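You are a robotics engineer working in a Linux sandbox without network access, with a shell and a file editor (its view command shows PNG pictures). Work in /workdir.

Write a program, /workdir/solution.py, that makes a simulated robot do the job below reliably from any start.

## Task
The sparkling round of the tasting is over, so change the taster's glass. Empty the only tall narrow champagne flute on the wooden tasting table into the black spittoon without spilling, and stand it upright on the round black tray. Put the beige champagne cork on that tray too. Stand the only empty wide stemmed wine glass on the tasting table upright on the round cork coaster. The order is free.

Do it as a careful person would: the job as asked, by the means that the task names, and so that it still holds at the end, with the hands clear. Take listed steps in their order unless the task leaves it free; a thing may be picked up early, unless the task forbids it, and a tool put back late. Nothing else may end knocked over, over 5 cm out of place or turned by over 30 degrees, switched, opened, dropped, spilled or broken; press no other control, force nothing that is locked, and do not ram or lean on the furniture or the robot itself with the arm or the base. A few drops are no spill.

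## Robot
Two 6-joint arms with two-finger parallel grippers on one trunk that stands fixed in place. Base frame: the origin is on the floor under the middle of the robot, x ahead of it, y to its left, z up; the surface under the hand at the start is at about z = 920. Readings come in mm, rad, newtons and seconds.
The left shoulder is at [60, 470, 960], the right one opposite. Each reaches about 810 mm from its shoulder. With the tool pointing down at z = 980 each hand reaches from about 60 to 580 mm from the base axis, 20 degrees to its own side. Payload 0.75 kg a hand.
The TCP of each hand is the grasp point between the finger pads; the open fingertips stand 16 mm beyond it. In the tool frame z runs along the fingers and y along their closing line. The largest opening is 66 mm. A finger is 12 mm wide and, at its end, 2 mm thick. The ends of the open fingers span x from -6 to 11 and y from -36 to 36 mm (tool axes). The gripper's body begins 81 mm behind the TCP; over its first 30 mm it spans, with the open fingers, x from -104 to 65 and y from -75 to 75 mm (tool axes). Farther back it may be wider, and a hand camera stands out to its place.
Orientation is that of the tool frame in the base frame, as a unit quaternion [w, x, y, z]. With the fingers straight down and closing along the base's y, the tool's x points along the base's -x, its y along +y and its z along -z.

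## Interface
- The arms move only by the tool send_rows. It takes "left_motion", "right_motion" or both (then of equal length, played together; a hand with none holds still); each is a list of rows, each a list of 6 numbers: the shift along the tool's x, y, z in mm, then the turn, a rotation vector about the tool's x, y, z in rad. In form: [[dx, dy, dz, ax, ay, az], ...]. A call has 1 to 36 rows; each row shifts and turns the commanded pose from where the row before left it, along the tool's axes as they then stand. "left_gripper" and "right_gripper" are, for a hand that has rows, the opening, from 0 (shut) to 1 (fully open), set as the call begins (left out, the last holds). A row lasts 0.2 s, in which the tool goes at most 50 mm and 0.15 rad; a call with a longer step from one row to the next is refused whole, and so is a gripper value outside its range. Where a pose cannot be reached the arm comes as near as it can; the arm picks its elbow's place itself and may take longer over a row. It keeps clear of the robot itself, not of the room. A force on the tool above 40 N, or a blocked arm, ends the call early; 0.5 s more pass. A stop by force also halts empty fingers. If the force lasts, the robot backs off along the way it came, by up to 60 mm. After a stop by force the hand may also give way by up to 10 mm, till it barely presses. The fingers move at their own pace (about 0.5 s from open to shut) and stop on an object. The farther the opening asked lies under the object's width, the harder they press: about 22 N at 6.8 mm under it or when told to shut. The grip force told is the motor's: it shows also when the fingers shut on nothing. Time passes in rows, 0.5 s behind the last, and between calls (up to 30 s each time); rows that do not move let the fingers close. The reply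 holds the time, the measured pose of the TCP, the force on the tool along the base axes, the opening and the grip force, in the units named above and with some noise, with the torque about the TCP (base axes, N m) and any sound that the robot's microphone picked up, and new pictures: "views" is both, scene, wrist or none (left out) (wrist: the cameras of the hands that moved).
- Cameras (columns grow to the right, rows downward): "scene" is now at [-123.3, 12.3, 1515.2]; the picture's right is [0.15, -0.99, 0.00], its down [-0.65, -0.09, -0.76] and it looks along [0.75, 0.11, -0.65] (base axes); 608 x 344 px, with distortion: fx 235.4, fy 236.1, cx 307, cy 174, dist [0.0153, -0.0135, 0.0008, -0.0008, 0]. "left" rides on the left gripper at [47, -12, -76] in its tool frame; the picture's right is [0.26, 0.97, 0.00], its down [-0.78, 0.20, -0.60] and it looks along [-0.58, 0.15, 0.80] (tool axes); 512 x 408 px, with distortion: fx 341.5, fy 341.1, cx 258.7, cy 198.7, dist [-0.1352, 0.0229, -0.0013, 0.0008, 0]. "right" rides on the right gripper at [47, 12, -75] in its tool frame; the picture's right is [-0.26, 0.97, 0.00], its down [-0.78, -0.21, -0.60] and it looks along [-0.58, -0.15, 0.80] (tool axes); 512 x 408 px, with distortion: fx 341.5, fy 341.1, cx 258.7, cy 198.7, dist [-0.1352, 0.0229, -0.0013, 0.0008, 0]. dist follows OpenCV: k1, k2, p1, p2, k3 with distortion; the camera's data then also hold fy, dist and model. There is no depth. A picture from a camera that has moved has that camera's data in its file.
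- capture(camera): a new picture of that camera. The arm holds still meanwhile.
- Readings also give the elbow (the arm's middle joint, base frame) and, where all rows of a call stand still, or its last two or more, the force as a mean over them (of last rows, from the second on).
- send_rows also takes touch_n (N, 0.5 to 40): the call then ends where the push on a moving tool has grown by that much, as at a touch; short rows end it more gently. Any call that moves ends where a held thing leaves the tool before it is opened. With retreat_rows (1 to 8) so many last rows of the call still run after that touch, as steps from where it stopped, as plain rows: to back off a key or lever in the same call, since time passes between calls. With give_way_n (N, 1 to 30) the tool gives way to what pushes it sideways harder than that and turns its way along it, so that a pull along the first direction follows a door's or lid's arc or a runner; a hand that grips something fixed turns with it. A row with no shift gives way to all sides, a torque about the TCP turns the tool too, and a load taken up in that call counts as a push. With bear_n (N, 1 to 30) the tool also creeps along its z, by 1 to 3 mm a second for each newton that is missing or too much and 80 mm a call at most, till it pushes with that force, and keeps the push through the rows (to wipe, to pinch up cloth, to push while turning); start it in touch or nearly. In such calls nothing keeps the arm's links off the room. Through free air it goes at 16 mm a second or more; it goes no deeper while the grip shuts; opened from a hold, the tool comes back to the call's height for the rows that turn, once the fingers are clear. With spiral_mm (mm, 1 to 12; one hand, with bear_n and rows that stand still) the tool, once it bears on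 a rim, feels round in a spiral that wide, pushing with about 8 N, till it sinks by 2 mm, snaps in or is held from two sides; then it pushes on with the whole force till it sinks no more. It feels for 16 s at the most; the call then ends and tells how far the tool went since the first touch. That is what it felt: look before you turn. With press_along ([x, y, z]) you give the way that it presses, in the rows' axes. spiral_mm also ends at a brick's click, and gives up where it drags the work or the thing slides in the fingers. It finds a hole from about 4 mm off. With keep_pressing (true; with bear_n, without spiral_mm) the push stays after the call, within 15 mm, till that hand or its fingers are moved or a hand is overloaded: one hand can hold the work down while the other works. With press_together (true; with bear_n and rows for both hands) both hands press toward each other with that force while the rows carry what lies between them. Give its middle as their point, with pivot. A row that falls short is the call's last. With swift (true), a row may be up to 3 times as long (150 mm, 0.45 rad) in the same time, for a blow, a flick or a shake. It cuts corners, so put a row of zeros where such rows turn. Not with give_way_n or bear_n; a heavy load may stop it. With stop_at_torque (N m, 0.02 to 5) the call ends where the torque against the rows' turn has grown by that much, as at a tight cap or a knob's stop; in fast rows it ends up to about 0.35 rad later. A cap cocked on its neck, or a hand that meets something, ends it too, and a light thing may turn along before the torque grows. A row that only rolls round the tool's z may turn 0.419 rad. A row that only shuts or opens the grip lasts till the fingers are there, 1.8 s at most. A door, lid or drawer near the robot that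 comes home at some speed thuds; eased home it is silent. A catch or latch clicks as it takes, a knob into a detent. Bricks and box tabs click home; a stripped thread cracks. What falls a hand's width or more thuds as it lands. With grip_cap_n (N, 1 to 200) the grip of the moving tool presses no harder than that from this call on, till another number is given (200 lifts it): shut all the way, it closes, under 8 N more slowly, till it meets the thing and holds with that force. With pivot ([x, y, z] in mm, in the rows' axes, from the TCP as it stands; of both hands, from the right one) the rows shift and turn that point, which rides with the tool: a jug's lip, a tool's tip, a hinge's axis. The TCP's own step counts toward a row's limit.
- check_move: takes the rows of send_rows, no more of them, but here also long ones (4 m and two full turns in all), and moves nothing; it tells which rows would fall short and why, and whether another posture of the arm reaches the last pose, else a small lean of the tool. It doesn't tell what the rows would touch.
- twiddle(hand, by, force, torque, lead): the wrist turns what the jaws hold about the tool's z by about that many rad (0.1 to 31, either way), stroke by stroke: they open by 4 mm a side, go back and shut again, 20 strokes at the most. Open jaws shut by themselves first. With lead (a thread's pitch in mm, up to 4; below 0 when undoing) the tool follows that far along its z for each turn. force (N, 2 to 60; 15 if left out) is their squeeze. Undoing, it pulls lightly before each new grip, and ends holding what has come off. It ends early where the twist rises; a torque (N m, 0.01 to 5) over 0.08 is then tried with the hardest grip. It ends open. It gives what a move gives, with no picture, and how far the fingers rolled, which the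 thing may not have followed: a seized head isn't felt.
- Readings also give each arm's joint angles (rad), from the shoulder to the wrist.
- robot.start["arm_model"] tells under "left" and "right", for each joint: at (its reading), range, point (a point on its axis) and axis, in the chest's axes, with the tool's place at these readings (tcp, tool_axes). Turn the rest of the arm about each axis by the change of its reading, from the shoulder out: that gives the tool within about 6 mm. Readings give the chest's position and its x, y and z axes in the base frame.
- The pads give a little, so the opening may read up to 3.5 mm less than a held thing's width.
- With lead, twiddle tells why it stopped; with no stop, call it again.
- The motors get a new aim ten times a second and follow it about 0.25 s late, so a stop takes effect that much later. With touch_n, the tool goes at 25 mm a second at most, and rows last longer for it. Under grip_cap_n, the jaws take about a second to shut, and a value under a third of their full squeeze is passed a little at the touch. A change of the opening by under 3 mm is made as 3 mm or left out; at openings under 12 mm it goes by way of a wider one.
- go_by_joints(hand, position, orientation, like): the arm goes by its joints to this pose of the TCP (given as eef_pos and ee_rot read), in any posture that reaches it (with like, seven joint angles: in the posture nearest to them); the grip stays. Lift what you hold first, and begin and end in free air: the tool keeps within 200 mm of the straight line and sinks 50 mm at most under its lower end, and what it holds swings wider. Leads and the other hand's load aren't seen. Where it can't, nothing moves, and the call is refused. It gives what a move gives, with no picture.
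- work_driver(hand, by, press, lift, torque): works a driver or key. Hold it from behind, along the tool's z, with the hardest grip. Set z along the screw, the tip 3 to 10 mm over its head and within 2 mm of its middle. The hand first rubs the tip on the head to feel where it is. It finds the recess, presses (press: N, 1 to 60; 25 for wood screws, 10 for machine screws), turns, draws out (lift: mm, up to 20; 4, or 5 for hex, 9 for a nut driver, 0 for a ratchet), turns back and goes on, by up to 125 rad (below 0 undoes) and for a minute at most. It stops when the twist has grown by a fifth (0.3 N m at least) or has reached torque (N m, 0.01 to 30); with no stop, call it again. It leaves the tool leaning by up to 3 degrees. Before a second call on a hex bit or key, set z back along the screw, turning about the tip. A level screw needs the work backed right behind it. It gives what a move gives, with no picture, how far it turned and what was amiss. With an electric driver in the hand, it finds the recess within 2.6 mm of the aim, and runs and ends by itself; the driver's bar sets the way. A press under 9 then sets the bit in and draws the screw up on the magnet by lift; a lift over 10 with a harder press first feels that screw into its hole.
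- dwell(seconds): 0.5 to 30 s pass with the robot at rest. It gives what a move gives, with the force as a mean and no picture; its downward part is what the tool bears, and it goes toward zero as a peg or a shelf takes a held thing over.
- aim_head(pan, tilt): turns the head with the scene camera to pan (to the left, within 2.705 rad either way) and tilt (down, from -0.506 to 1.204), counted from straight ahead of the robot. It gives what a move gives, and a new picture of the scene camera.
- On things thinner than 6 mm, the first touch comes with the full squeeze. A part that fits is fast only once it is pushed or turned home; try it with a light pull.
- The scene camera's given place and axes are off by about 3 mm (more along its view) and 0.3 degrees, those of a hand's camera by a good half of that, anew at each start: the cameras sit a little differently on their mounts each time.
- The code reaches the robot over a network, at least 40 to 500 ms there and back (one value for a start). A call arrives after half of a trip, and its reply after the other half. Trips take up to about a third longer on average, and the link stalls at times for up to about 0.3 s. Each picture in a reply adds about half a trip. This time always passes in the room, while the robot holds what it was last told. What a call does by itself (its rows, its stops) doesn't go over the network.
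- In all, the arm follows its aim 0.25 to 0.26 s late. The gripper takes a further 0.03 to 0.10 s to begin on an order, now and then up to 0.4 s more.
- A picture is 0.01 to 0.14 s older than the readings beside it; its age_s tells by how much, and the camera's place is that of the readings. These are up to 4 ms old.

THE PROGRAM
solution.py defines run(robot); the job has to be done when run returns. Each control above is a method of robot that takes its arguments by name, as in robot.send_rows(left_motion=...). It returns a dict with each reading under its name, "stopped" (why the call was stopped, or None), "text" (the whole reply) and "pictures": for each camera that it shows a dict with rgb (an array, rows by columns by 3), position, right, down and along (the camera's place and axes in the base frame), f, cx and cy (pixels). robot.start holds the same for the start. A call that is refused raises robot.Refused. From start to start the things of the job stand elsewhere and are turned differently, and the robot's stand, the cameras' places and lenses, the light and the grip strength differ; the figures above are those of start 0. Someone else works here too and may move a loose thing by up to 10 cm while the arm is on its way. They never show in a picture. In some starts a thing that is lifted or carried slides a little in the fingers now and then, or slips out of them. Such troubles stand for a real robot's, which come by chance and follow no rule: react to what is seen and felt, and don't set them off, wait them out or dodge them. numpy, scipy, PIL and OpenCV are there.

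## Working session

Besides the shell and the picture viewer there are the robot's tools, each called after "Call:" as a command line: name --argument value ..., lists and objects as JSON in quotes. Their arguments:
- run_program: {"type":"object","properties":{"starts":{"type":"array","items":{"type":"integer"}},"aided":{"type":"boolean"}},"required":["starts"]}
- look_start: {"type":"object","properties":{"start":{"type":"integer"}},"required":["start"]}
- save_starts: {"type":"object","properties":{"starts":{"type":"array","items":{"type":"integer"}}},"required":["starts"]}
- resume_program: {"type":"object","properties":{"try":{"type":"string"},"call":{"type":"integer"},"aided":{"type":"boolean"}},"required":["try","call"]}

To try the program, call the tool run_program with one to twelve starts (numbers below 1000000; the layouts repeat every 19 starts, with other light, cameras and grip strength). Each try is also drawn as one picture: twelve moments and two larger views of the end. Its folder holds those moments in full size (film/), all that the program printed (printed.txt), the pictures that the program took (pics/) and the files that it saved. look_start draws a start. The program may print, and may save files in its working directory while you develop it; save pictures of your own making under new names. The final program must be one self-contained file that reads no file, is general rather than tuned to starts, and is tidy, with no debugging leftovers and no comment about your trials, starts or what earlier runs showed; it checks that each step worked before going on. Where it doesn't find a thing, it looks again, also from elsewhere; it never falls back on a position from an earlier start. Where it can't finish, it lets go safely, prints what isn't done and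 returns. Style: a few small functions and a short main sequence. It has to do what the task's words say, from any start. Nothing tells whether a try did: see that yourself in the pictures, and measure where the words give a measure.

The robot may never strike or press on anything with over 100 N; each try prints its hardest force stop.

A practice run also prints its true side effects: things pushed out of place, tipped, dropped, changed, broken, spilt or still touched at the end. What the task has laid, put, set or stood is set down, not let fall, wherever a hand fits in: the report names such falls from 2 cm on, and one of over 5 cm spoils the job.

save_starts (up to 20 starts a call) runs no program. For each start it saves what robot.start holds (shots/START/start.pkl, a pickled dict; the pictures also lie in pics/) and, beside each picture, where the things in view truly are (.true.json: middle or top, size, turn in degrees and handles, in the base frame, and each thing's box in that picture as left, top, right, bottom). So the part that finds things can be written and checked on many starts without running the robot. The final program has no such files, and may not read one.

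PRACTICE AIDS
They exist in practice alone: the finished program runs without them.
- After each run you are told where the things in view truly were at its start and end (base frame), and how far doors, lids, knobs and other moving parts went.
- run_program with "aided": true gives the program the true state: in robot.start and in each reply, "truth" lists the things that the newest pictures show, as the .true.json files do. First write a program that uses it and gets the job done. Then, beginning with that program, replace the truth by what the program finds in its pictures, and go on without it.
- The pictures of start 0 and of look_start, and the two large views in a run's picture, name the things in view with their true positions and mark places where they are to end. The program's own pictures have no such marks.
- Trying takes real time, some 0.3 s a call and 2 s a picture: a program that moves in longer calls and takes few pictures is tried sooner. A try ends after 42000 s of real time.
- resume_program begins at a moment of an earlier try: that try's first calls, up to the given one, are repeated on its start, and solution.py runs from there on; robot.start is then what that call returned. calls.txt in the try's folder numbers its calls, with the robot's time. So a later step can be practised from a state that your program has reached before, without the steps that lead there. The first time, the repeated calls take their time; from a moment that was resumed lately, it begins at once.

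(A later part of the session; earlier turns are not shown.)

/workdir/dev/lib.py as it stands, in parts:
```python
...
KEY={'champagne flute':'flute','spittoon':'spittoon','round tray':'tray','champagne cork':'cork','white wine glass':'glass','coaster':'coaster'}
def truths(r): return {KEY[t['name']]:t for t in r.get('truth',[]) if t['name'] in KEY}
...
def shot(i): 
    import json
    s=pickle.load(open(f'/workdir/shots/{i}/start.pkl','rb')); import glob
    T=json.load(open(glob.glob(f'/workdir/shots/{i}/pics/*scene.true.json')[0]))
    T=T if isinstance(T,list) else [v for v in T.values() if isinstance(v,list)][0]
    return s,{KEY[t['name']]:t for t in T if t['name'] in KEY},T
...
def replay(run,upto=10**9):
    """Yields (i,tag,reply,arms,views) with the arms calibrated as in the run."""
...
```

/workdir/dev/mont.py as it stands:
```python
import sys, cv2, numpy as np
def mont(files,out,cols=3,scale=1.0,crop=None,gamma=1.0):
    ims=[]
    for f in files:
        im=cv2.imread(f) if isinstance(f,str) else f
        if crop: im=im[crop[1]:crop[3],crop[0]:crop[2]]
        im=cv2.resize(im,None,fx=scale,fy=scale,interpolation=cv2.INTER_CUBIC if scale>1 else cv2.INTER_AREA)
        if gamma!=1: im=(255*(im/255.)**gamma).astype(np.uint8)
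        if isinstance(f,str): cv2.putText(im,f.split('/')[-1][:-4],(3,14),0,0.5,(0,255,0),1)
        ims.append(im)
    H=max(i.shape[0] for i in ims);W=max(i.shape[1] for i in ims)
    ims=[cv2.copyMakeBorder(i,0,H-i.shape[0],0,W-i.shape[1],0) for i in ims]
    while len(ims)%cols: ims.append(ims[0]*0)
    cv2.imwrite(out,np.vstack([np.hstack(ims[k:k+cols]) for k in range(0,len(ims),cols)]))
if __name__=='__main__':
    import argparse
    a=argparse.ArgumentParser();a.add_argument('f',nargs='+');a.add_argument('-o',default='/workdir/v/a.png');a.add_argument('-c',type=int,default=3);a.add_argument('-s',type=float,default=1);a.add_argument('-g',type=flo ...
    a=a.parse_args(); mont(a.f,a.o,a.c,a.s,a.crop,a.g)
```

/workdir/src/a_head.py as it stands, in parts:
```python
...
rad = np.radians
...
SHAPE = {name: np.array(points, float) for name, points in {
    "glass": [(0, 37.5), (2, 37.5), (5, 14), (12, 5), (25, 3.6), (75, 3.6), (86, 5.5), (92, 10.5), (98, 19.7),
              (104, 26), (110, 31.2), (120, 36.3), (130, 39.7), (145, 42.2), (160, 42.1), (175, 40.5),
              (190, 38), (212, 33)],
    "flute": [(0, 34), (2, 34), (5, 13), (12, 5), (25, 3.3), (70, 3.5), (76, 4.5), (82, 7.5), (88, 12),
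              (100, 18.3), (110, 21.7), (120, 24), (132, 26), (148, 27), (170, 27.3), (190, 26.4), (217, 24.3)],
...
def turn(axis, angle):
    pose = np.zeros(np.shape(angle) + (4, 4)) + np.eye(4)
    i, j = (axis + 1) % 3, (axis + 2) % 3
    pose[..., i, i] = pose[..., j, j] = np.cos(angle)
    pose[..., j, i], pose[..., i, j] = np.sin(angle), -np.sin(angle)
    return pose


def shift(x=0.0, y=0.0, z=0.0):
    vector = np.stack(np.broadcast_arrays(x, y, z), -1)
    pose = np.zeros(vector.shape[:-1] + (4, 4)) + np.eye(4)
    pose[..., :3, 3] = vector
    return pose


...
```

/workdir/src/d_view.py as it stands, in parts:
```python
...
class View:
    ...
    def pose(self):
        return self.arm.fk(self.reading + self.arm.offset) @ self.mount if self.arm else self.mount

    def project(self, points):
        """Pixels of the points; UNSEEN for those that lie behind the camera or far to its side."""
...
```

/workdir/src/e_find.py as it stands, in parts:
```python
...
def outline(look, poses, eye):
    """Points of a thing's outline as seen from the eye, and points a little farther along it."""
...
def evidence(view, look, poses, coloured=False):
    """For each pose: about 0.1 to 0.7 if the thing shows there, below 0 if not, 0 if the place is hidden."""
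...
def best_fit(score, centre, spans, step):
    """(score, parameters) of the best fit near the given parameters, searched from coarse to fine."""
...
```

```bash
cd /workdir; cat src/d_view.py src/e_find.py
```

```text
# ---------------------------------------------------------------- pictures and calibration

UNSEEN = -999


class View:
    """A picture with its camera; a hand's camera is placed by that arm's calibration."""

    def __init__(self, picture, arm=None, hiding=()):
        self.rgb, self.arm = np.asarray(picture["rgb"], np.uint8), arm
        self.lens = np.array([[picture["f"], 0, picture["cx"]], [0, picture["fy"], picture["cy"]], [0, 0, 1]])
        self.distortion = np.array(picture["dist"], float)
        self.mount = np.eye(4)
        self.mount[:3] = np.transpose([picture[key] for key in ("right", "down", "along", "position")])
        self.clear = np.ones(self.rgb.shape[:2], np.uint8)
        if arm:
            self.reading = arm.reading
            self.mount = np.linalg.inv(arm.fk(arm.reading)) @ self.mount
            self.clear[self.fingers(arm.width)] = 0
        for points in hiding:
            pixels = self.project(points)
            if (pixels[:, 0] != UNSEEN).any():
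                cv2.fillConvexPoly(self.clear, cv2.convexHull(pixels[pixels[:, 0] != UNSEEN].astype(np.int32)), 0)
        self.clear = cv2.erode(self.clear, np.ones((7, 7)))

    @property
    def pose(self):
        return self.arm.fk(self.reading + self.arm.offset) @ self.mount if self.arm else self.mount

    def project(self, points):
        """Pixels of the points; UNSEEN for those that lie behind the camera or far to its side."""
        pose = self.pose
        x, y, z = np.moveaxis((points - pose[:3, 3]) @ pose[:3, :3], -1, 0)
        x, y = x / z.clip(1), y / z.clip(1)
        (k1, k2, p1, p2, _), rr = self.distortion, x * x + y * y
        scale = 1 + k1 * rr + k2 * rr * rr + 2 * (p1 * y + p2 * x)
        pixels = np.stack([x * scale + p2 * rr, y * scale + p1 * rr], -1) * np.diag(self.lens)[:2] + self.lens[:2, 2]
        return np.where((rr < 3)[..., None], pixels, UNSEEN)

    def rays(self, pixels):
        """Unit rays through the pixels, in the camera's axes."""
        flat = cv2.undistortPoints(np.array(pixels, float).reshape(-1, 1, 2), self.lens, self.distortion)[:, 0]
        return unit(np.c_[flat, np.ones(len(flat))]).reshape(np.shape(pixels)[:-1] + (3,))

    def fingers(self, width):
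        """Mask of the pixels that show the camera's own hand."""
        rays = self.rays(np.dstack(np.indices(self.clear.shape)[::-1])) @ self.mount[:3, :3].T
        mask = np.zeros(self.clear.shape, bool)
        for x in (22, 12, 8, 4, 0, -6):
            _, y, z = np.moveaxis(self.mount[:3, 3] + rays * (x - self.mount[0, 3]) / rays[..., :1].clip(max=-1e-3), -1, 0)
            mask |= (z < (18 if x < 20 else -25)) & (np.abs(y) > width / 2 - 1) & (np.abs(y) < width / 2 + 22 - z)
        return mask

    def sample(self, image, pixels):
        flat = np.resize(pixels.astype(np.float32), (pixels.size // 2000 + 1, 1000, 2))
        values = cv2.remap(image, flat, None, cv2.INTER_LINEAR).reshape((-1,) + image.shape[2:])
        return values[:pixels.size // 2].reshape(pixels.shape[:-1] + image.shape[2:])

    @cached_property
    def colours(self):
        """Per pixel log brightness, warmth and greenness."""
        r, g, b = np.log(cv2.GaussianBlur(self.rgb.astype(np.float32), (0, 0), 0.7) + 9).transpose(2, 0, 1)
        return np.dstack([(r + g + b) / 3, r - b, g - (r + b) / 2])

    def edge_field(self, weights):
        """Per pixel the cosine and sine of twice the edge's direction, weak edges fading to zero."""
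        image = self.colours * np.float32(weights)
        gx, gy = cv2.Scharr(image, -1, 1, 0), cv2.Scharr(image, -1, 0, 1)
        xx, yy, xy = (cv2.GaussianBlur(part.sum(2), (0, 0), 1.0) for part in (gx * gx, gy * gy, gx * gy))
        return np.dstack([yy - xx, -2 * xy]) / (xx + yy + 1)[..., None]

    @cached_property
    def edges(self):
        """Clear glass shows by faint edges in brightness alone, solid things by edges in colour too."""
        return {"clear": self.edge_field((2.8, 0, 0)), "solid": self.edge_field((1.3, 3.8, 2.5))}

    @cached_property
    def tones(self):
        """The colours as against the table's; None if too little of the table is seen."""
        pixels = self.project(grid((450, 0, TABLE), (180, 450, 0), 10))
        table = self.sample(self.colours, pixels)[self.sample(self.clear, pixels) > 0]
        return self.colours - np.median(table, 0) if len(table) > 100 else None

    def straight_edges(self):
        """Straight edges as pairs of unit rays to their ends, in the camera's axes, and their lengths."""
        grey = (255 * (cv2.cvtColor(self.rgb, cv2.COLOR_RGB2GRAY) / 255) ** 0.6).astype(np.uint8)
        found = cv2.createLineSegmentDetector().detect(cv2.undistort(grey, self.lens, self.distortion))[0]
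        ends = np.zeros((1, 2, 2)) if found is None else found.reshape(-1, 2, 2)
        lengths = np.linalg.norm(ends[:, 0] - ends[:, 1], axis=1)
        rays = unit(np.dstack([ends, np.ones((len(ends), 2))]) @ np.linalg.inv(self.lens).T)
        keep = (lengths > 18) & (self.sample(self.clear, self.project(place_points(self.pose, 99 * rays.sum(1)))) > 0)
        return rays[keep], lengths[keep]


def grid(centre, spans, step):
    axes = [c + np.arange(-(span // step), span // step + 1) * step for c, span in zip(centre, spans)]
    return np.stack(np.meshgrid(*axes, indexing="ij"), -1).reshape(-1, 3)


def unit(vectors):
    return vectors / np.linalg.norm(vectors, axis=-1, keepdims=True)


def calibrate(arm):
    """Finds the joint offsets for which the edges in the arm's pictures run along the room's axes."""
    prior = np.diag(rad([0.7, 0.4, 0.4, 3, 3, 3]) ** -2.0)
    arm.offset = np.zeros(6)
    for slack in np.geomspace(0.06, 0.004, 24):
        normal, gradient = prior.copy(), prior @ arm.offset
        for view, rays, lengths in arm.edges:
            rays = rays @ view.pose[:3, :3].T
            planes = unit(np.cross(rays[:, 0], rays[:, 1]))
            gain = 1 / np.sqrt(1 - unit(rays.sum(1)) ** 2).clip(0.25)
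            axis = np.abs(planes * gain).argmin(1)
            gain = np.choose(axis, gain.T)
            miss, slope = np.choose(axis, planes.T) * gain, np.cross(planes, np.eye(3)[axis]) * gain[:, None]
            noise = np.hypot(slack, 0.35 / lengths)
            weight = 1 / (noise + miss ** 2 / (4 * noise)) ** 2
            evidence = slope.T @ (slope * weight[:, None])
            discount = np.linalg.inv(np.eye(3) + evidence * rad(0.35) ** 2)
            q = view.reading + arm.offset
            axes = step_between(arm.fk(q), arm.fk(q + 1e-4 * np.eye(6)))[1] @ arm.fk(q)[:3, :3].T / 1e-4
            normal += axes @ discount @ evidence @ axes.T
            gradient += axes @ discount @ slope.T @ (weight * miss)
        arm.offset = arm.offset - np.linalg.solve(normal, gradient)


def hand_view(arm):
    """Takes a picture with the hand's camera, and refines the arm's calibration by it."""
    view = View(arm.send([[0.0] * 6], views="wrist")["pictures"][arm.name], arm)
    arm.edges.append((view, *view.straight_edges()))
    calibrate(arm)
    return view


# ---------------------------------------------------------------- finding the things

# What a thing shows: heights of its side outline and of its round edges, points (height, radius)
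# of its body, and the bounds of the body's brightness, warmth and greenness against the table.
Look = namedtuple("Look", "thing edges sides rings body low high stances", defaults=[np.eye(4)[None]])
SEEN_THROUGH = [(3, 18), (3, 27)], (-0.35, -0.5, -0.12), (0.8, 0.2, 0.12)
CORK = "cork", "solid", np.r_[3:27:5, 32:44:4], (0, 44), [(12, 4), (36, 7)], (0.5, -0.45, -0.02), (9, 0.7, 0.3)
FLUTE = "flute", "clear", np.r_[25:70:15, 82:215:6], (1, 217)
LOOKS = {
    "tray": Look("tray", "solid", np.r_[:0], (24,), [(4, 50), (4, 105)], (0.15, -0.75, -0.12), (1, -0.18, 0.03)),
    "coaster": Look("coaster", "solid", np.r_[:0], (4,), [(6, 15), (6, 40)], (0.6, -0.65, -0.03), (9, 0.4, 0.25)),
    "spittoon": Look("spittoon", "solid", np.r_[5:165:10], (167,), [(40, 40), (80, 40), (150, 35)],
                     (-9, -9, -0.13), (1, -0.18, 0.03)),
    "cork": Look(*CORK),
    "fallen cork": Look(*CORK, shift(z=15) @ turn(Z, rad(np.r_[:360:20])) @ turn(Y, rad(85)) @ shift(z=-24)),
    "full flute": Look(*FLUTE, [(105, 8), (122, 12)], (0.7, -1, -0.25), (9, 0.1, 0.25)),
    "flute": Look(*FLUTE, *SEEN_THROUGH),
    "glass": Look("glass", "clear", np.r_[20:80:15, 92:210:6], (1, 212), *SEEN_THROUGH),
}


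def outline(look, poses, eye):
    """Points of a thing's outline as seen from the eye, and points a little farther along it."""
    profile = SHAPE[look.thing].T
    x, y, z = np.einsum("nji,nj->in", poses[:, :3, :3], eye - poses[:, :3, 3])[..., None]
    around = np.linspace(0, 2 * np.pi, 24, endpoint=False)
    for nudge in (-0.5, 0.5):
        heights = look.sides + 3 * nudge
        below, radii, above = (np.interp(heights + step, *profile) for step in (-5, 0, 5))
        slopes = (above - below) / 10 * (look.thing != "cork")
        grazing = np.arccos(((radii - slopes * (heights - z)) / np.hypot(x, y)).clip(-1, 1))
        rings = np.tile(around + nudge / 9, (len(poses), len(look.rings)))
        angles = np.arctan2(y, x) + np.hstack([grazing, -grazing, rings])
        heights = np.r_[heights, heights, np.repeat(look.rings, len(around))] + 0 * angles
        radii = np.interp(heights, *profile)
        yield place_points(poses, np.dstack([radii * np.cos(angles), radii * np.sin(angles), heights]))


def colour_match(view, look, poses):
    """The share of the thing's visible body that has its colour, and the share that is visible."""
    pixels = view.project(place_points(poses, ring_points(look.body, 6)))
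    tones, seen = view.sample(view.tones, pixels), view.sample(view.clear, pixels)
    matches = ((tones > look.low) & (tones < look.high)).all(-1) * seen
    return matches.sum(1) / seen.sum(1).clip(3), seen.mean(1)


def evidence(view, look, poses, coloured=False):
    """For each pose: about 0.1 to 0.7 if the thing shows there, below 0 if not, 0 if the place is hidden."""
    colour, seen = colour_match(view, look, poses) if coloured else np.ones((2, len(poses)))
    scores, likely = -0.15 * seen, np.flatnonzero(colour > 0.35)
    for part in (likely[first:first + 1000] for first in range(0, len(likely), 1000)):
        a, b = (view.project(points) for points in outline(look, poses[part], view.pose[:3, 3]))
        (u, v), middle = np.moveaxis(b - a, -1, 0), (a + b) / 2
        edges = view.sample(view.edges[look.edges], middle)
        along = (edges[..., 0] * (u * u - v * v) + edges[..., 1] * 2 * u * v) / (u * u + v * v + 1e-9)
        support = along.clip(0) ** 3 * (1.4 * colour[part, None]).clip(max=1)
        scores[part] = ((support - 0.15) * view.sample(view.clear, middle)).mean(1)
    return scores


def best_fit(score, centre, spans, step):
    """(score, parameters) of the best fit near the given parameters, searched from coarse to fine."""
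    while True:
        points = grid(centre, spans, step)
        scores = score(points)
        centre = points[scores.argmax()]
        if step < 0.7:
            return scores.max(), centre
        spans, step = np.minimum(spans, step), step / 2.001


def locate(views, look, centre, spans, step=3.0, coloured=False):
    """(evidence, foot point) of the place near a point where the thing shows best in all the views."""
    def score(points):
        return np.max([sum(evidence(view, look, shift(*points.T) @ stance, coloured) for view in views)
                       for stance in look.stances], 0)
    return best_fit(score, centre, spans, step)
```

```bash
cd /workdir; cat dev/aided_jobs.py dev/lib.py
```

```text
import pickle
np.set_printoptions(precision=1, suppress=True, linewidth=200)
KEY={'champagne flute':'flute','spittoon':'spittoon','round tray':'tray','champagne cork':'cork','white wine glass':'glass','coaster':'coaster'}
OUT=[]; LOG=[]; TRUTH={}
class Tap:
    def __init__(s,robot): s.robot=robot; s.start=robot.start; s.Refused=robot.Refused; s.tag='start'; s.held=''; s.note('start',{},robot.start)
    def note(s,name,kw,r):
        for t in r.get('truth',[]):
            if t['name'] in KEY:
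                n=KEY[t['name']]
                if n in TRUTH and n!=s.held and np.linalg.norm(np.subtract(t['centre'],TRUTH[n]['centre']))>8: print('EVENT',len(LOG),s.tag,n,TRUTH[n]['centre'],t['centre'],t['tilt'])
                TRUTH[n]=t
        LOG.append((s.tag,name,kw,r))
    def __getattr__(s,name):
        def f(**kw):
            r=getattr(s.robot,name)(**kw); s.note(name,kw,r); return r
        return f
def tw(name): t=TRUTH[name]; return np.r_[t['centre'][:2],t['foot_top_z'][0]]
def survey(robot,world,tag):
    robot.tag=tag; robot.aim_head(pan=0.1,tilt=0.7)
    for n in SHAPE:
        world[n]=tw(n)
def show(arm,tag,name):
    arm.robot.tag=tag; v=hand_view(arm); r=LOG[-1][3]; t=TRUTH[name]; h=arm.name
    if tag.split()[-1] in('shut','lifted','above'): OUT.append(f"{tag.split()[-1]} {(np.linalg.inv(arm.pose)@np.r_[t['centre'],1])[:3].round()} t{t['tilt']} w{arm.width}")
def swing(arm,goal): arm.follow(np.linspace(arm.joints,goal,30)[1:])
def park(arm,branch):
    swing(arm,PARKED[arm.branch])
    if arm.branch!=branch: swing(arm,PARKED[branch])
def looks(arm):
    s=arm.side; park(arm,1)
    for i,q in enumerate(((0,-125,95,0,48,165),(-22,-125,95,0,48,165),(-45,-120,92,0,45,165),(-60,-100,68,35,95,-45))):
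        swing(arm,rad(q)*[s,1,1,s,1,s]); arm.robot.tag=f'look{i}'; hand_view(arm)
    park(arm,1)
def carry(way,world,stage):
    cost,legs,poses=stage(way,world,way.arm.pose)
    for leg in legs:
        if np.abs(leg[-1]-leg[0]).max()>0.01: way.arm.follow(leg,0.6)
    return poses
def set_down(arm,goal):
    arm.glide(shift(z=36)@goal,0.4,2); arm.robot.tag='lower'; ok=arm.lower(goal,20)
    OUT.append(f'z {ok} {(arm.pose[2,3]-goal[2,3]).round(1)}')
def job(robot,arms,world,name):
    cost,way,_=plan_job(arms,world,name,True); arm=way.arm
    OUT.append(f'{name} {arm.name[0]}{way.branch}')
    park(arm,way.branch)
    for _ in range(3):
        poses=pick_options(way,world)[0][1]; path=arm.ik(poses,way.branch); old=world[name]
        swing(arm,path[0]); survey(robot,world,name+' over')
        if np.linalg.norm(old-world[name])<10: break
    arm.follow(path[:7]); arm.glide(poses[6],tolerance=2); show(arm,name+' standoff',name)
    arm.glide(poses[-1]@shift(z=-45),.5,2); show(arm,name+' near',name)
    goal=shift(*(tw(name)-world[name]))@poses[-1]
    arm.glide(goal,.5,1.5); show(arm,name+' at',name)
    robot.held=name; arm.grip(0); show(arm,name+' shut',name)
    arm.glide(shift(z=LIFT)@goal,.4); show(arm,name+' lifted',name)
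    world['held']=name
    if name=='flute':
        poses=carry(way,world,plan_pour); arm.glide(poses[0],.5,3); show(arm,'before pour',name); survey(robot,world,'before pour')
        path=arm.ik(poses,way.branch)
        arm.follow(path[:9],.6); arm.glide(poses[8],.5,2)
        arm.follow(path[9:],.3)
        arm.send([[0.]*6]*8); arm.follow(path[::-1],.7); show(arm,'poured',name)
    poses=carry(way,world,plan_place)
    survey(robot,world,name+' over target'); show(arm,name+' above',name)
    set_down(arm,poses[-1]); show(arm,name+' down',name)
    arm.grip(1); robot.held=''; arm.glide(poses[6],.5); show(arm,name+' released',name); print('  ',' '.join(OUT),'err',tw(name)-(poses[-1]@way.grip)[:3,3]); OUT.clear()
    arm.follow(arm.ik(poses[6::-1],way.branch)); park(arm,arm.branch); world['held']=''; survey(robot,world,name+' done')
def run(robot):
    robot=Tap(robot)
    try:
        arms=[Arm(robot,'left'),Arm(robot,'right')]
        for a in arms: looks(a)
        world={'clutter':[(*t['centre'][:2],-1,27,987) for t in robot.start['truth'] if t['name']=='aroma jar']}
        survey(robot,world,'survey')
        for n in plan_order(arms,world,list(JOBS),True)[1]: job(robot,arms,world,n)
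    except Trouble as e: print('TROUBLE',len(LOG)-1,robot.tag,OUT,e); robot.tag='trouble'; robot.send_rows(left_motion=[[0]*6]*5,right_motion=[[0]*6]*5,views='both'); print(TRUTH[robot.held or 'cork'])
    finally: pickle.dump(LOG,open('log.pkl','wb'))
import sys,time,pickle; sys.path.insert(0,'/workdir/dev')
import common as C
from mont import mont
import os
exec(''.join(open(f'/workdir/src/{f}.py').read() for f in ('a_head','b_arm','c_plan','d_view','e_find') if os.path.exists(f'/workdir/src/{f}.py')))
class Fake: pass
def log(run):
    import glob
    return pickle.load(open(sorted(glob.glob(f'/workdir/runs/{run}*/log.pkl'),key=len)[0],'rb'))
def arms_of(start):
    r=Fake(); r.start=start; return {h:Arm(r,h) for h in('left','right')}
def read_pose(r,h):
    p,R=C.pose(r,h); T=np.eye(4); T[:3,:3]=R; T[:3,3]=p; return T
KEY={'champagne flute':'flute','spittoon':'spittoon','round tray':'tray','champagne cork':'cork','white wine glass':'glass','coaster':'coaster'}
def truths(r): return {KEY[t['name']]:t for t in r.get('truth',[]) if t['name'] in KEY}
def foot(t): return np.r_[t['centre'][:2],t['foot_top_z'][0]]
def shot(i): 
    import json
    s=pickle.load(open(f'/workdir/shots/{i}/start.pkl','rb')); import glob
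    T=json.load(open(glob.glob(f'/workdir/shots/{i}/pics/*scene.true.json')[0]))
    T=T if isinstance(T,list) else [v for v in T.values() if isinstance(v,list)][0]
    return s,{KEY[t['name']]:t for t in T if t['name'] in KEY},T
def draw(view,name,pose,half=60,s=4,im=None):
    a,b=outline(LOOKS[name],pose[None],view.pose[:3,3]); px=view.project((a+b)[0]/2); c=(px.max(0)+px.min(0))/2
    M=np.array([[s,0,s*(half-c[0])],[0,s,s*(half-c[1])]],float)
    im=cv2.warpAffine((255*(view.rgb[:,:,::-1]/255.)**.7).astype(np.uint8),M,(2*half*s,2*half*s),flags=cv2.INTER_CUBIC)
    for p in px@M[:,:2].T+M[:,2]: cv2.circle(im,tuple(np.round(p).astype(int)),1,(0,255,0),-1)
    return im
def replay(run,upto=10**9):
    """Yields (i,tag,reply,arms,views) with the arms calibrated as in the run."""
    L=log(run); A=arms_of(L[0][3])
    for i,(tag,name,kw,r) in enumerate(L[:upto+1]):
        V={}
        for a in A.values(): a.read(r)
        for k,p in r.get('pictures',{}).items():
            V[k]=View(p,A.get(k))
            if k in A and i: A[k].edges.append((V[k],*V[k].straight_edges())); calibrate(A[k])
        yield i,tag,r,A,V
```

```bash
cd /workdir; cat dev/show.py dev/surv.py dev/held.py dev/mont.py; ls runs; python3 -c "
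import sys; sys.path.insert(0,'dev')
from lib import *
s,t,T=shot(2)
for x in T: print(x['name'],x['centre'],x.get('size'),x.get('foot_top_z'))
"
```

```text
from lib import *
import argparse,re
a=argparse.ArgumentParser();a.add_argument('run');a.add_argument('pat');a.add_argument('-k',default='left|right');a.add_argument('-c',type=int,default=3);a.add_argument('-s',type=float,default=1);a.add_argument('-g',type=float,default=1);a.add_argument('-o',default='/workdir/v/a.png');a.add_argument('--crop',type=int,nargs=4)
a=a.parse_args(); ims=[]
for run in a.run.split(','):
  for i,(tag,name,kw,r) in enumerate(log(run)):
    if re.search(a.pat,tag):
        for k,p in r.get('pictures',{}).items():
            if re.search(a.k,k):
                im=p['rgb'][:,:,::-1].copy()
                if a.crop: im=im[a.crop[1]:a.crop[3],a.crop[0]:a.crop[2]].copy()
                cv2.putText(im,f'{run} {i} {tag}',(3,12),0,.45,(0,255,0)); ims.append(im)
mont(ims,a.o,a.c,a.s,None,a.g)
from lib import *
import glob
RUNS=[os.path.basename(f) for f in sorted(glob.glob('/workdir/runs/01[15]_start*')) ]
def surveys():
    for run in RUNS:
        views=[]
        for i,tag,r,A,V in replay(run,30):
            if tag in('look0','look1','look2'): views+=V.values()
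            if tag=='survey' and V:
                T={}
                for l in log(run)[:i+1]: T.update(truths(l[3]))
                yield run,[V['scene']]+views,A,{k:foot(t) for k,t in T.items()}; break
from lib import *
name=sys.argv[2]; a,b=int(sys.argv[3]),int(sys.argv[4]); L=log(sys.argv[1])
for i,tag,r,A,V in replay(sys.argv[1],b):
    kw=L[i][2]
    for h in A:
        if i>=a and h+'_motion' in kw:
            M=A[h].pose; t=truths(r).get(name)
            print(i,tag[-8:],len(kw[h+'_motion']),M[:3,3].round(),t and ((np.linalg.inv(M)@np.r_[t['centre'],1])[:3].round(),t['tilt'],t['foot_top_z'][0]),'w',r[h+'_width'],r[h+'_grip_force'],np.round(r[h+'_wrist_force']),np.degrees(A[h].joints).round() if len(sys.argv)>5 else '',r['stopped'] or '')
import sys, cv2, numpy as np
def mont(files,out,cols=3,scale=1.0,crop=None,gamma=1.0):
    ims=[]
    for f in files:
        im=cv2.imread(f) if isinstance(f,str) else f
        if crop: im=im[crop[1]:crop[3],crop[0]:crop[2]]
        im=cv2.resize(im,None,fx=scale,fy=scale,interpolation=cv2.INTER_CUBIC if scale>1 else cv2.INTER_AREA)
        if gamma!=1: im=(255*(im/255.)**gamma).astype(np.uint8)
        if isinstance(f,str): cv2.putText(im,f.split('/')[-1][:-4],(3,14),0,0.5,(0,255,0),1)
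        ims.append(im)
    H=max(i.shape[0] for i in ims);W=max(i.shape[1] for i in ims)
    ims=[cv2.copyMakeBorder(i,0,H-i.shape[0],0,W-i.shape[1],0) for i in ims]
    while len(ims)%cols: ims.append(ims[0]*0)
    cv2.imwrite(out,np.vstack([np.hstack(ims[k:k+cols]) for k in range(0,len(ims),cols)]))
if __name__=='__main__':
    import argparse
    a=argparse.ArgumentParser();a.add_argument('f',nargs='+');a.add_argument('-o',default='/workdir/v/a.png');a.add_argument('-c',type=int,default=3);a.add_argument('-s',type=float,default=1);a.add_argument('-g',type=float,default=1);a.add_argument('--crop',type=int,nargs=4)
    a=a.parse_args(); mont(a.f,a.o,a.c,a.s,a.crop,a.g)
002_start0
003_start18
003_start9
004_start9
005_start9
008_start0
009_start0
010_start1
010_start2
010_start3
010_start4
011_start100
011_start101
011_start102
011_start103
011_start104
011_start105
011_start106
012_start102
013_start100
014_start100
015_start1
015_start102
015_start107
015_start108
016_start108
champagne flute [433.0, 197.0, 1028.0] [68.0, 68.0, 217.0] [920.0, 1137.0]
spittoon [635.0, 204.0, 1003.0] [144.0, 140.0, 167.0] [920.0, 1087.0]
round tray [403.0, -58.0, 932.0] [290.0, 290.0, 24.0] [920.0, 944.0]
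champagne cork [306.0, 169.0, 944.0] [32.0, 32.0, 48.0] [920.0, 968.0]
white wine glass [424.0, 407.0, 1026.0] [86.0, 84.0, 212.0] [920.0, 1132.0]
coaster [287.0, 273.0, 923.0] [100.0, 100.0, 6.0] [920.0, 926.0]
jar lid [560.0, 433.0, 981.0] [46.0, 46.0, 13.0] [974.0, 987.0]
jar lid [564.0, 511.0, 981.0] [46.0, 46.0, 13.0] [974.0, 987.0]
jar lid [562.0, 355.0, 981.0] [46.0, 46.0, 13.0] [974.0, 987.0]
aroma jar [560.0, 433.0, 952.0] [54.0, 54.0, 64.0] [920.0, 984.0]
jar lid [566.0, 589.0, 981.0] [46.0, 46.0, 13.0] [974.0, 987.0]
aroma jar [564.0, 511.0, 952.0] [54.0, 54.0, 64.0] [920.0, 984.0]
aroma jar [562.0, 355.0, 952.0] [54.0, 54.0, 64.0] [920.0, 984.0]
aroma jar [566.0, 589.0, 952.0] [54.0, 54.0, 64.0] [920.0, 984.0]
dark chocolate [559.0, -357.0, 933.0] [27.0, 27.0, 17.0] [925.0, 942.0]
jar lid [564.0, 667.0, 981.0] [46.0, 46.0, 13.0] [974.0, 987.0]
```

View /workdir/start0/pics/000_scene.png

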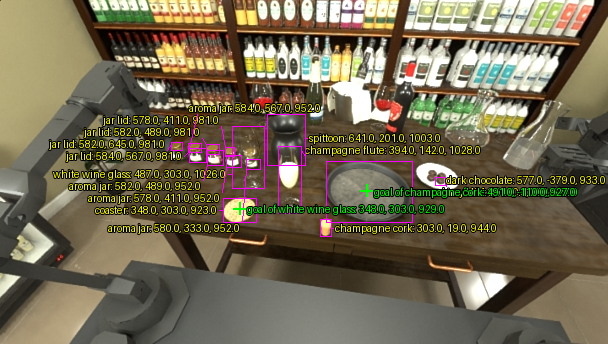

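```bash
cd /workdir; python3 dev/show.py 015_start108 'look[012]' -c 3 -g 0.8; python3 dev/show.py 015_start108 '^survey|done' -k scene -c 2 -s 1.2 -g 0.8 -o v/b.png; python3 - <<'E'
import sys; sys.path.insert(0,'dev')
from lib import *
names={}
for i in range(19):
    s,t,T=shot(i)
    print(i,[(x['name'][:9],int(x['centre'][0]),int(x['centre'][1])) for x in T if x['name'] not in KEY and x['name']!='jar lid' and 'choc' not in x['name']][:6], [(int(x['centre'][0]),int(x['centre'][1])) for x in T if 'choc' in x['name']][:1])
E
```

```text
0 [('aroma jar', 582, 489), ('aroma jar', 578, 411), ('aroma jar', 584, 567), ('aroma jar', 580, 333)] [(577, -379)]
1 [('aroma jar', 582, 489), ('aroma jar', 579, 411), ('aroma jar', 585, 567), ('aroma jar', 581, 333)] [(578, -379)]
2 [('aroma jar', 560, 433), ('aroma jar', 564, 511), ('aroma jar', 562, 355), ('aroma jar', 566, 589)] [(559, -357)]
3 [('aroma jar', 564, 498), ('aroma jar', 566, 420), ('aroma jar', 564, 342), ('small dis', 580, -517)] [(559, -526)]
4 [('aroma jar', 560, 440), ('aroma jar', 564, 518), ('aroma jar', 562, 362), ('tumbler', 570, -580), ('aroma jar', 566, 596)] [(559, -350)]
5 [('aroma jar', 566, 489), ('aroma jar', 564, 411), ('aroma jar', 564, 567), ('aroma jar', 560, 333)] [(559, -457)]
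6 [('aroma jar', 531, 395), ('aroma jar', 533, 317), ('small dis', 547, -620)] [(538, -599)]
7 [('aroma jar', 564, 441), ('aroma jar', 566, 519), ('aroma jar', 560, 363), ('aroma jar', 564, 597)] [(559, -427)]
8 [('aroma jar', 564, 431), ('aroma jar', 566, 509), ('aroma jar', 560, 353), ('aroma jar', 564, 587)] [(559, -437)]
9 [('aroma jar', 564, 276), ('right tab', 464, -628), ('aroma jar', 566, 198)] [(571, -718)]
10 [('aroma jar', 560, 436), ('aroma jar', 564, 514), ('aroma jar', 562, 358), ('tumbler', 570, -580), ('aroma jar', 566, 592)] [(559, -354)]
11 [('aroma jar', 566, 484), ('aroma jar', 564, 406), ('aroma jar', 564, 562), ('aroma jar', 560, 328)] [(559, -462)]
12 [('aroma jar', 564, 485), ('aroma jar', 560, 407), ('aroma jar', 566, 563), ('aroma jar', 562, 329)] [(559, -383)]
13 [('aroma jar', 564, 514), ('aroma jar', 566, 436), ('aroma jar', 564, 358), ('small dis', 580, -501)] [(559, -510)]
14 [('aroma jar', 560, 436), ('aroma jar', 564, 514), ('aroma jar', 562, 358), ('tumbler', 570, -580), ('aroma jar', 566, 592)] [(559, -354)]
15 [('aroma jar', 614, 479), ('aroma jar', 610, 401), ('aroma jar', 616, 557), ('aroma jar', 612, 323)] [(609, -389)]
16 [('aroma jar', 560, 503), ('aroma jar', 562, 425), ('tumbler', 570, -580), ('aroma jar', 564, 581), ('aroma jar', 566, 659)] [(559, -287)]
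17 [('aroma jar', 519, 461), ('aroma jar', 523, 539), ('aroma jar', 521, 383), ('aroma jar', 525, 617)] [(518, -329)]
18 [('aroma jar', 564, 387), ('aroma jar', 566, 309), ('small dis', 580, -628), ('right tab', 464, -528)] [(571, -607)]
```

View /workdir/v/a.png

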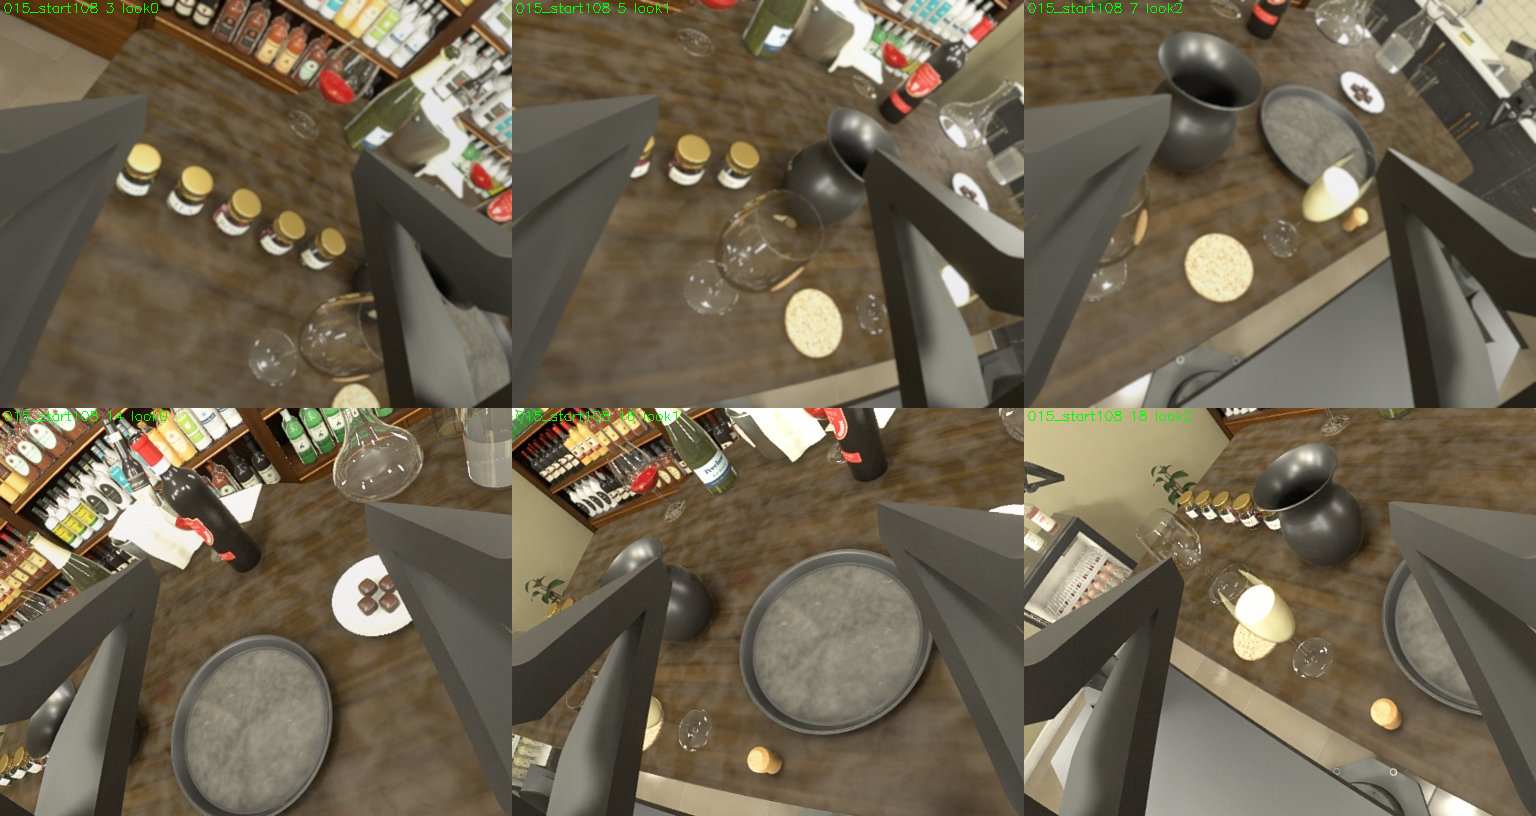

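```bash
cd /workdir; python3 dev/show.py 015_start108,015_start107,015_start102 '(flute|glass) (lifted|above)|before pour|poured' -c 5 -s 0.6 -g 0.8
```

```text
(no output)
```

View /workdir/v/a.png

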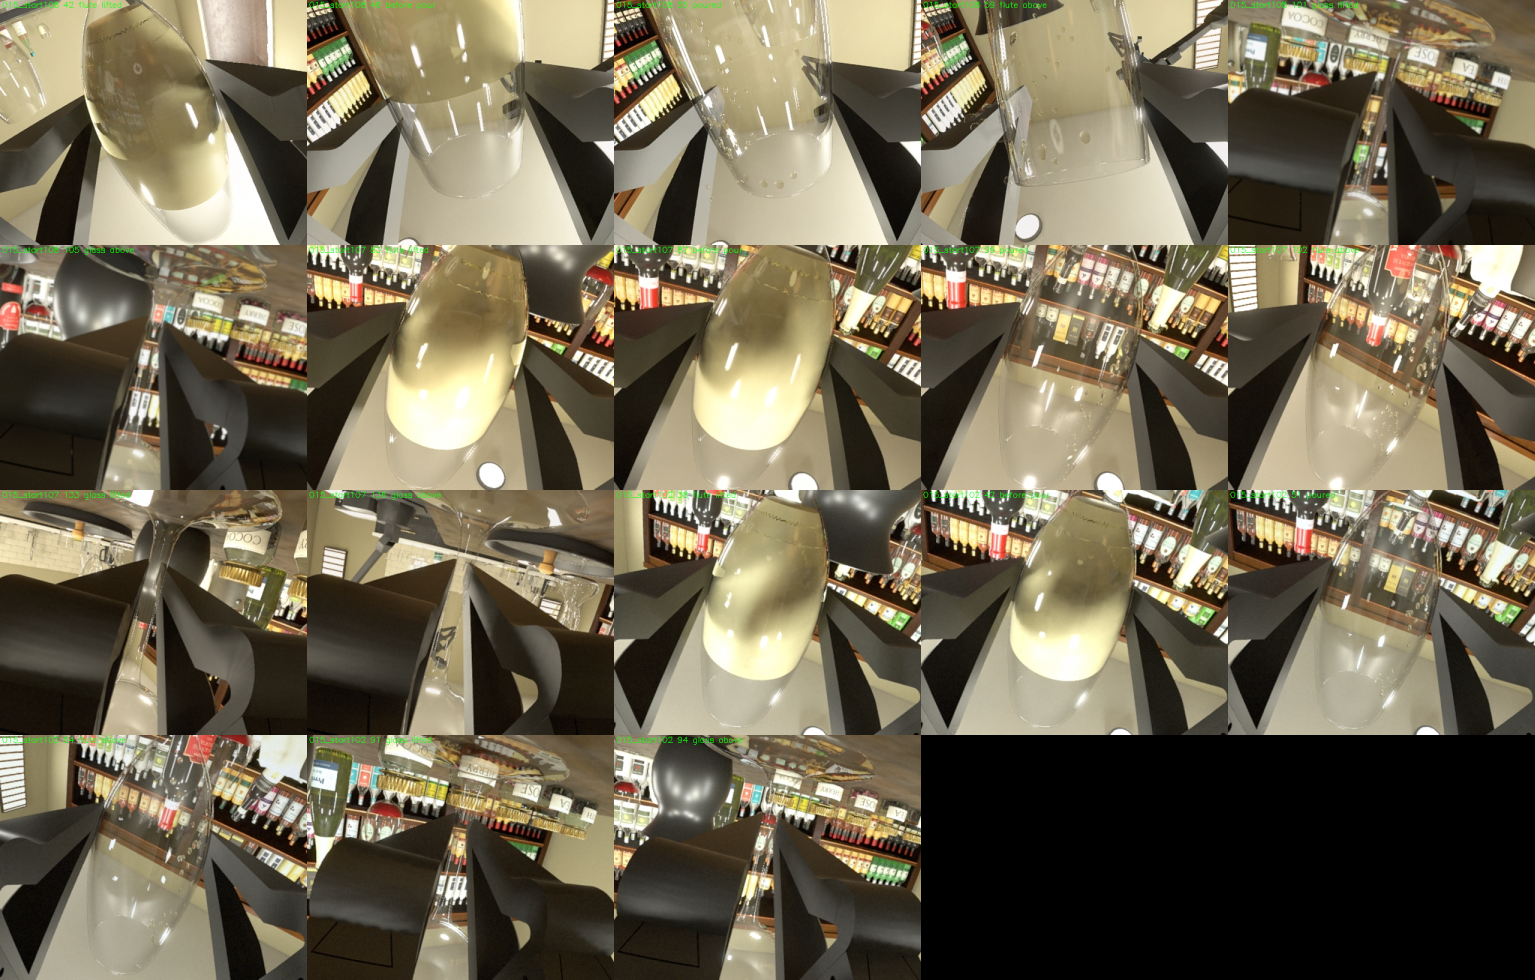

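```bash
cd /workdir; sed -i 's/return np.stack(np.meshgrid(\*axes, indexing="ij"), -1).reshape(-1, 3)/return np.stack(np.meshgrid(*axes, indexing="ij"), -1).reshape(-1, len(axes))/' src/d_view.py
cat > dev/inhand.py <<'E'
from lib import *
import re
np.set_printoptions(precision=1,suppress=True,linewidth=200)
def grips(p):
    ahead,aside,height,pitch=p.T
    return turn(Y,-rad(pitch)-np.pi/2)@shift(ahead,aside/2,-height)
name=sys.argv[1]; H=SHAPE[name][-1,0]; ims=[]
for run in sys.argv[2:]:
    for i,tag,r,A,V in replay(run):
        if re.match(name+' (shut|lifted|above|down)'+('|before pour|poured' if name=='flute' else ''),tag):
            for h in A:
                if h in V:
                    v=V[h]; M=A[h].pose; t=truths(r).get(name)
                    if not t: continue
                    pitch=np.degrees(-np.arcsin(M[2,2])); h0={'flute':128,'glass':42,'cork':36}[name]
                    t0=time.time()
                    c,sp={'flute':((2,0,h0+36,pitch),(6,6,48,18)),'glass':((2,0,h0+18,pitch),(9,6,30,15)),'cork':((2,0,h0+3,pitch),(6,6,12,24))}[name]
                    s,p=best_fit(lambda p: evidence(v,LOOKS[name],M@grips(p)),c,sp,3.0)
                    G=grips(p); cen=(G@[0,0,H/2,1])[:3]; tc=(np.linalg.inv(M)@np.r_[t['centre'],1])[:3]
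                    print(run[4:],i,tag[-7:],f'{s:.2f}',p-[0,0,0,pitch],'tilt',t['tilt'],'err',M[:3,:3]@(cen-tc),f'{time.time()-t0:.1f}s')
                    im=(255*(v.rgb[:,:,::-1]/255.)**.7).astype(np.uint8).copy()
                    a,b=outline(LOOKS[name],(M@G)[None],v.pose[:3,3])
                    for q in v.project(a[0]): cv2.circle(im,tuple(q.astype(int).tolist()),3,(0,255,0),-1)
                    ims.append(im)
mont(ims,'v/a.png',6,.5)
E
python3 dev/inhand.py flute 015_start108 015_start107 015_start102 015_start1
```

```text
start108 40 te shut 0.11 [  3.5  -4.5 127.3  -6.4] tilt 6 err [14.3 -3.2 -1.5] 0.3s
start108 42  lifted 0.10 [ -4.    4.5 122.   -7.5] tilt 4 err [ 14.9 -11.9   5.4] 0.3s
start108 46 re pour 0.12 [ -1.7  -4.5 185.4   3.4] tilt 6 err [20.8 -8.5 -2. ] 0.3s
start108 55 poured 0.11 [ -2.1  -1.5 186.1   4.5] tilt 5 err [16.9 -5.9  0.4] 0.3s
start108 59 e above 0.06 [ -5.5  -1.1 197.   13.9] tilt 44 err [ 13.1 -38.5 -20.7] 0.3s
start108 79 te down 0.05 [  1.6  -7.9 194.    7.1] tilt 73 err [ 14.8 -61.9 -44.7] 0.3s
start107 81 te shut 0.12 [ -2.5  -7.9 183.9   8.2] tilt 2 err [  5.5  -2.1 -56.9] 0.3s
start107 83  lifted 0.11 [ -5.1  -7.5 129.1  -5.3] tilt 2 err [-9.   0.4  0.1] 0.3s
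start107 87 re pour 0.15 [ -7.4  -7.1 188.4  -1.1] tilt 2 err [ -9.9   0.3 -60.6] 0.3s
start107 99 poured 0.08 [  4.3   4.1 198.9  18. ] tilt 1 err [ 30.9   1.5 -63.6] 0.3s
start107 102 e above 0.08 [ -2.5  -7.1 128.   -2.6] tilt 3 err [-4.7  2.9  2.3] 0.3s
start107 109 te down 0.09 [ -2.1  -7.1 129.1  -1.1] tilt 1 err [-4.   2.7  0.6] 0.3s
start102 36 te shut 0.15 [  1.3   0.7 123.5  -4.1] tilt 0 err [-1.2 -0.6  3.4] 0.3s
start102 38  lifted 0.11 [  2.7  -3.4 187.3   7.5] tilt 1 err [ 10.3  -6.8 -59.6] 0.3s
start102 42 re pour 0.15 [ -2.1  -3.  191.4   1.5] tilt 1 err [ -3.   -4.7 -64.8] 0.3s
start102 51 poured 0.10 [  5.8   1.1 125.7   1.5] tilt 2 err [ 3.9 -4.8 -1.7] 0.3s
start102 54 e above 0.10 [  1.3   0.  125.   -3.7] tilt 1 err [-2.5 -2.7 -1.7] 0.3s
start102 70 te down 0.08 [  7.3   2.3 190.6  14.3] tilt 1 err [ 23.4 -11.6 -62.6] 0.3s
start1 36 te shut 0.13 [ -1.   -7.1 191.7   4.5] tilt 2 err [  2.1  -1.2 -64.3] 0.3s
start1 38  lifted 0.13 [  1.6  -6.7 188.7   9.4] tilt 3 err [ 12.4  -3.3 -59.7] 0.3s
start1 42 re pour 0.15 [ -1.   -7.9 190.3   4.5] tilt 2 err [  4.7  -0.1 -63. ] 0.3s
start1 51 poured 0.07 [ 12.5  10.5 203.7  17.2] tilt 2 err [ 38.5  10.  -68. ] 0.3s
start1 54 e above 0.07 [  5.   -0.  126.5  -5.6] tilt 3 err [ 2.4  5.  -0. ] 0.3s
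start1 74 te down 0.12 [ -2.1  -6.  122.4  -6.7] tilt 2 err [-5.3  3.9  3. ] 0.3s
```

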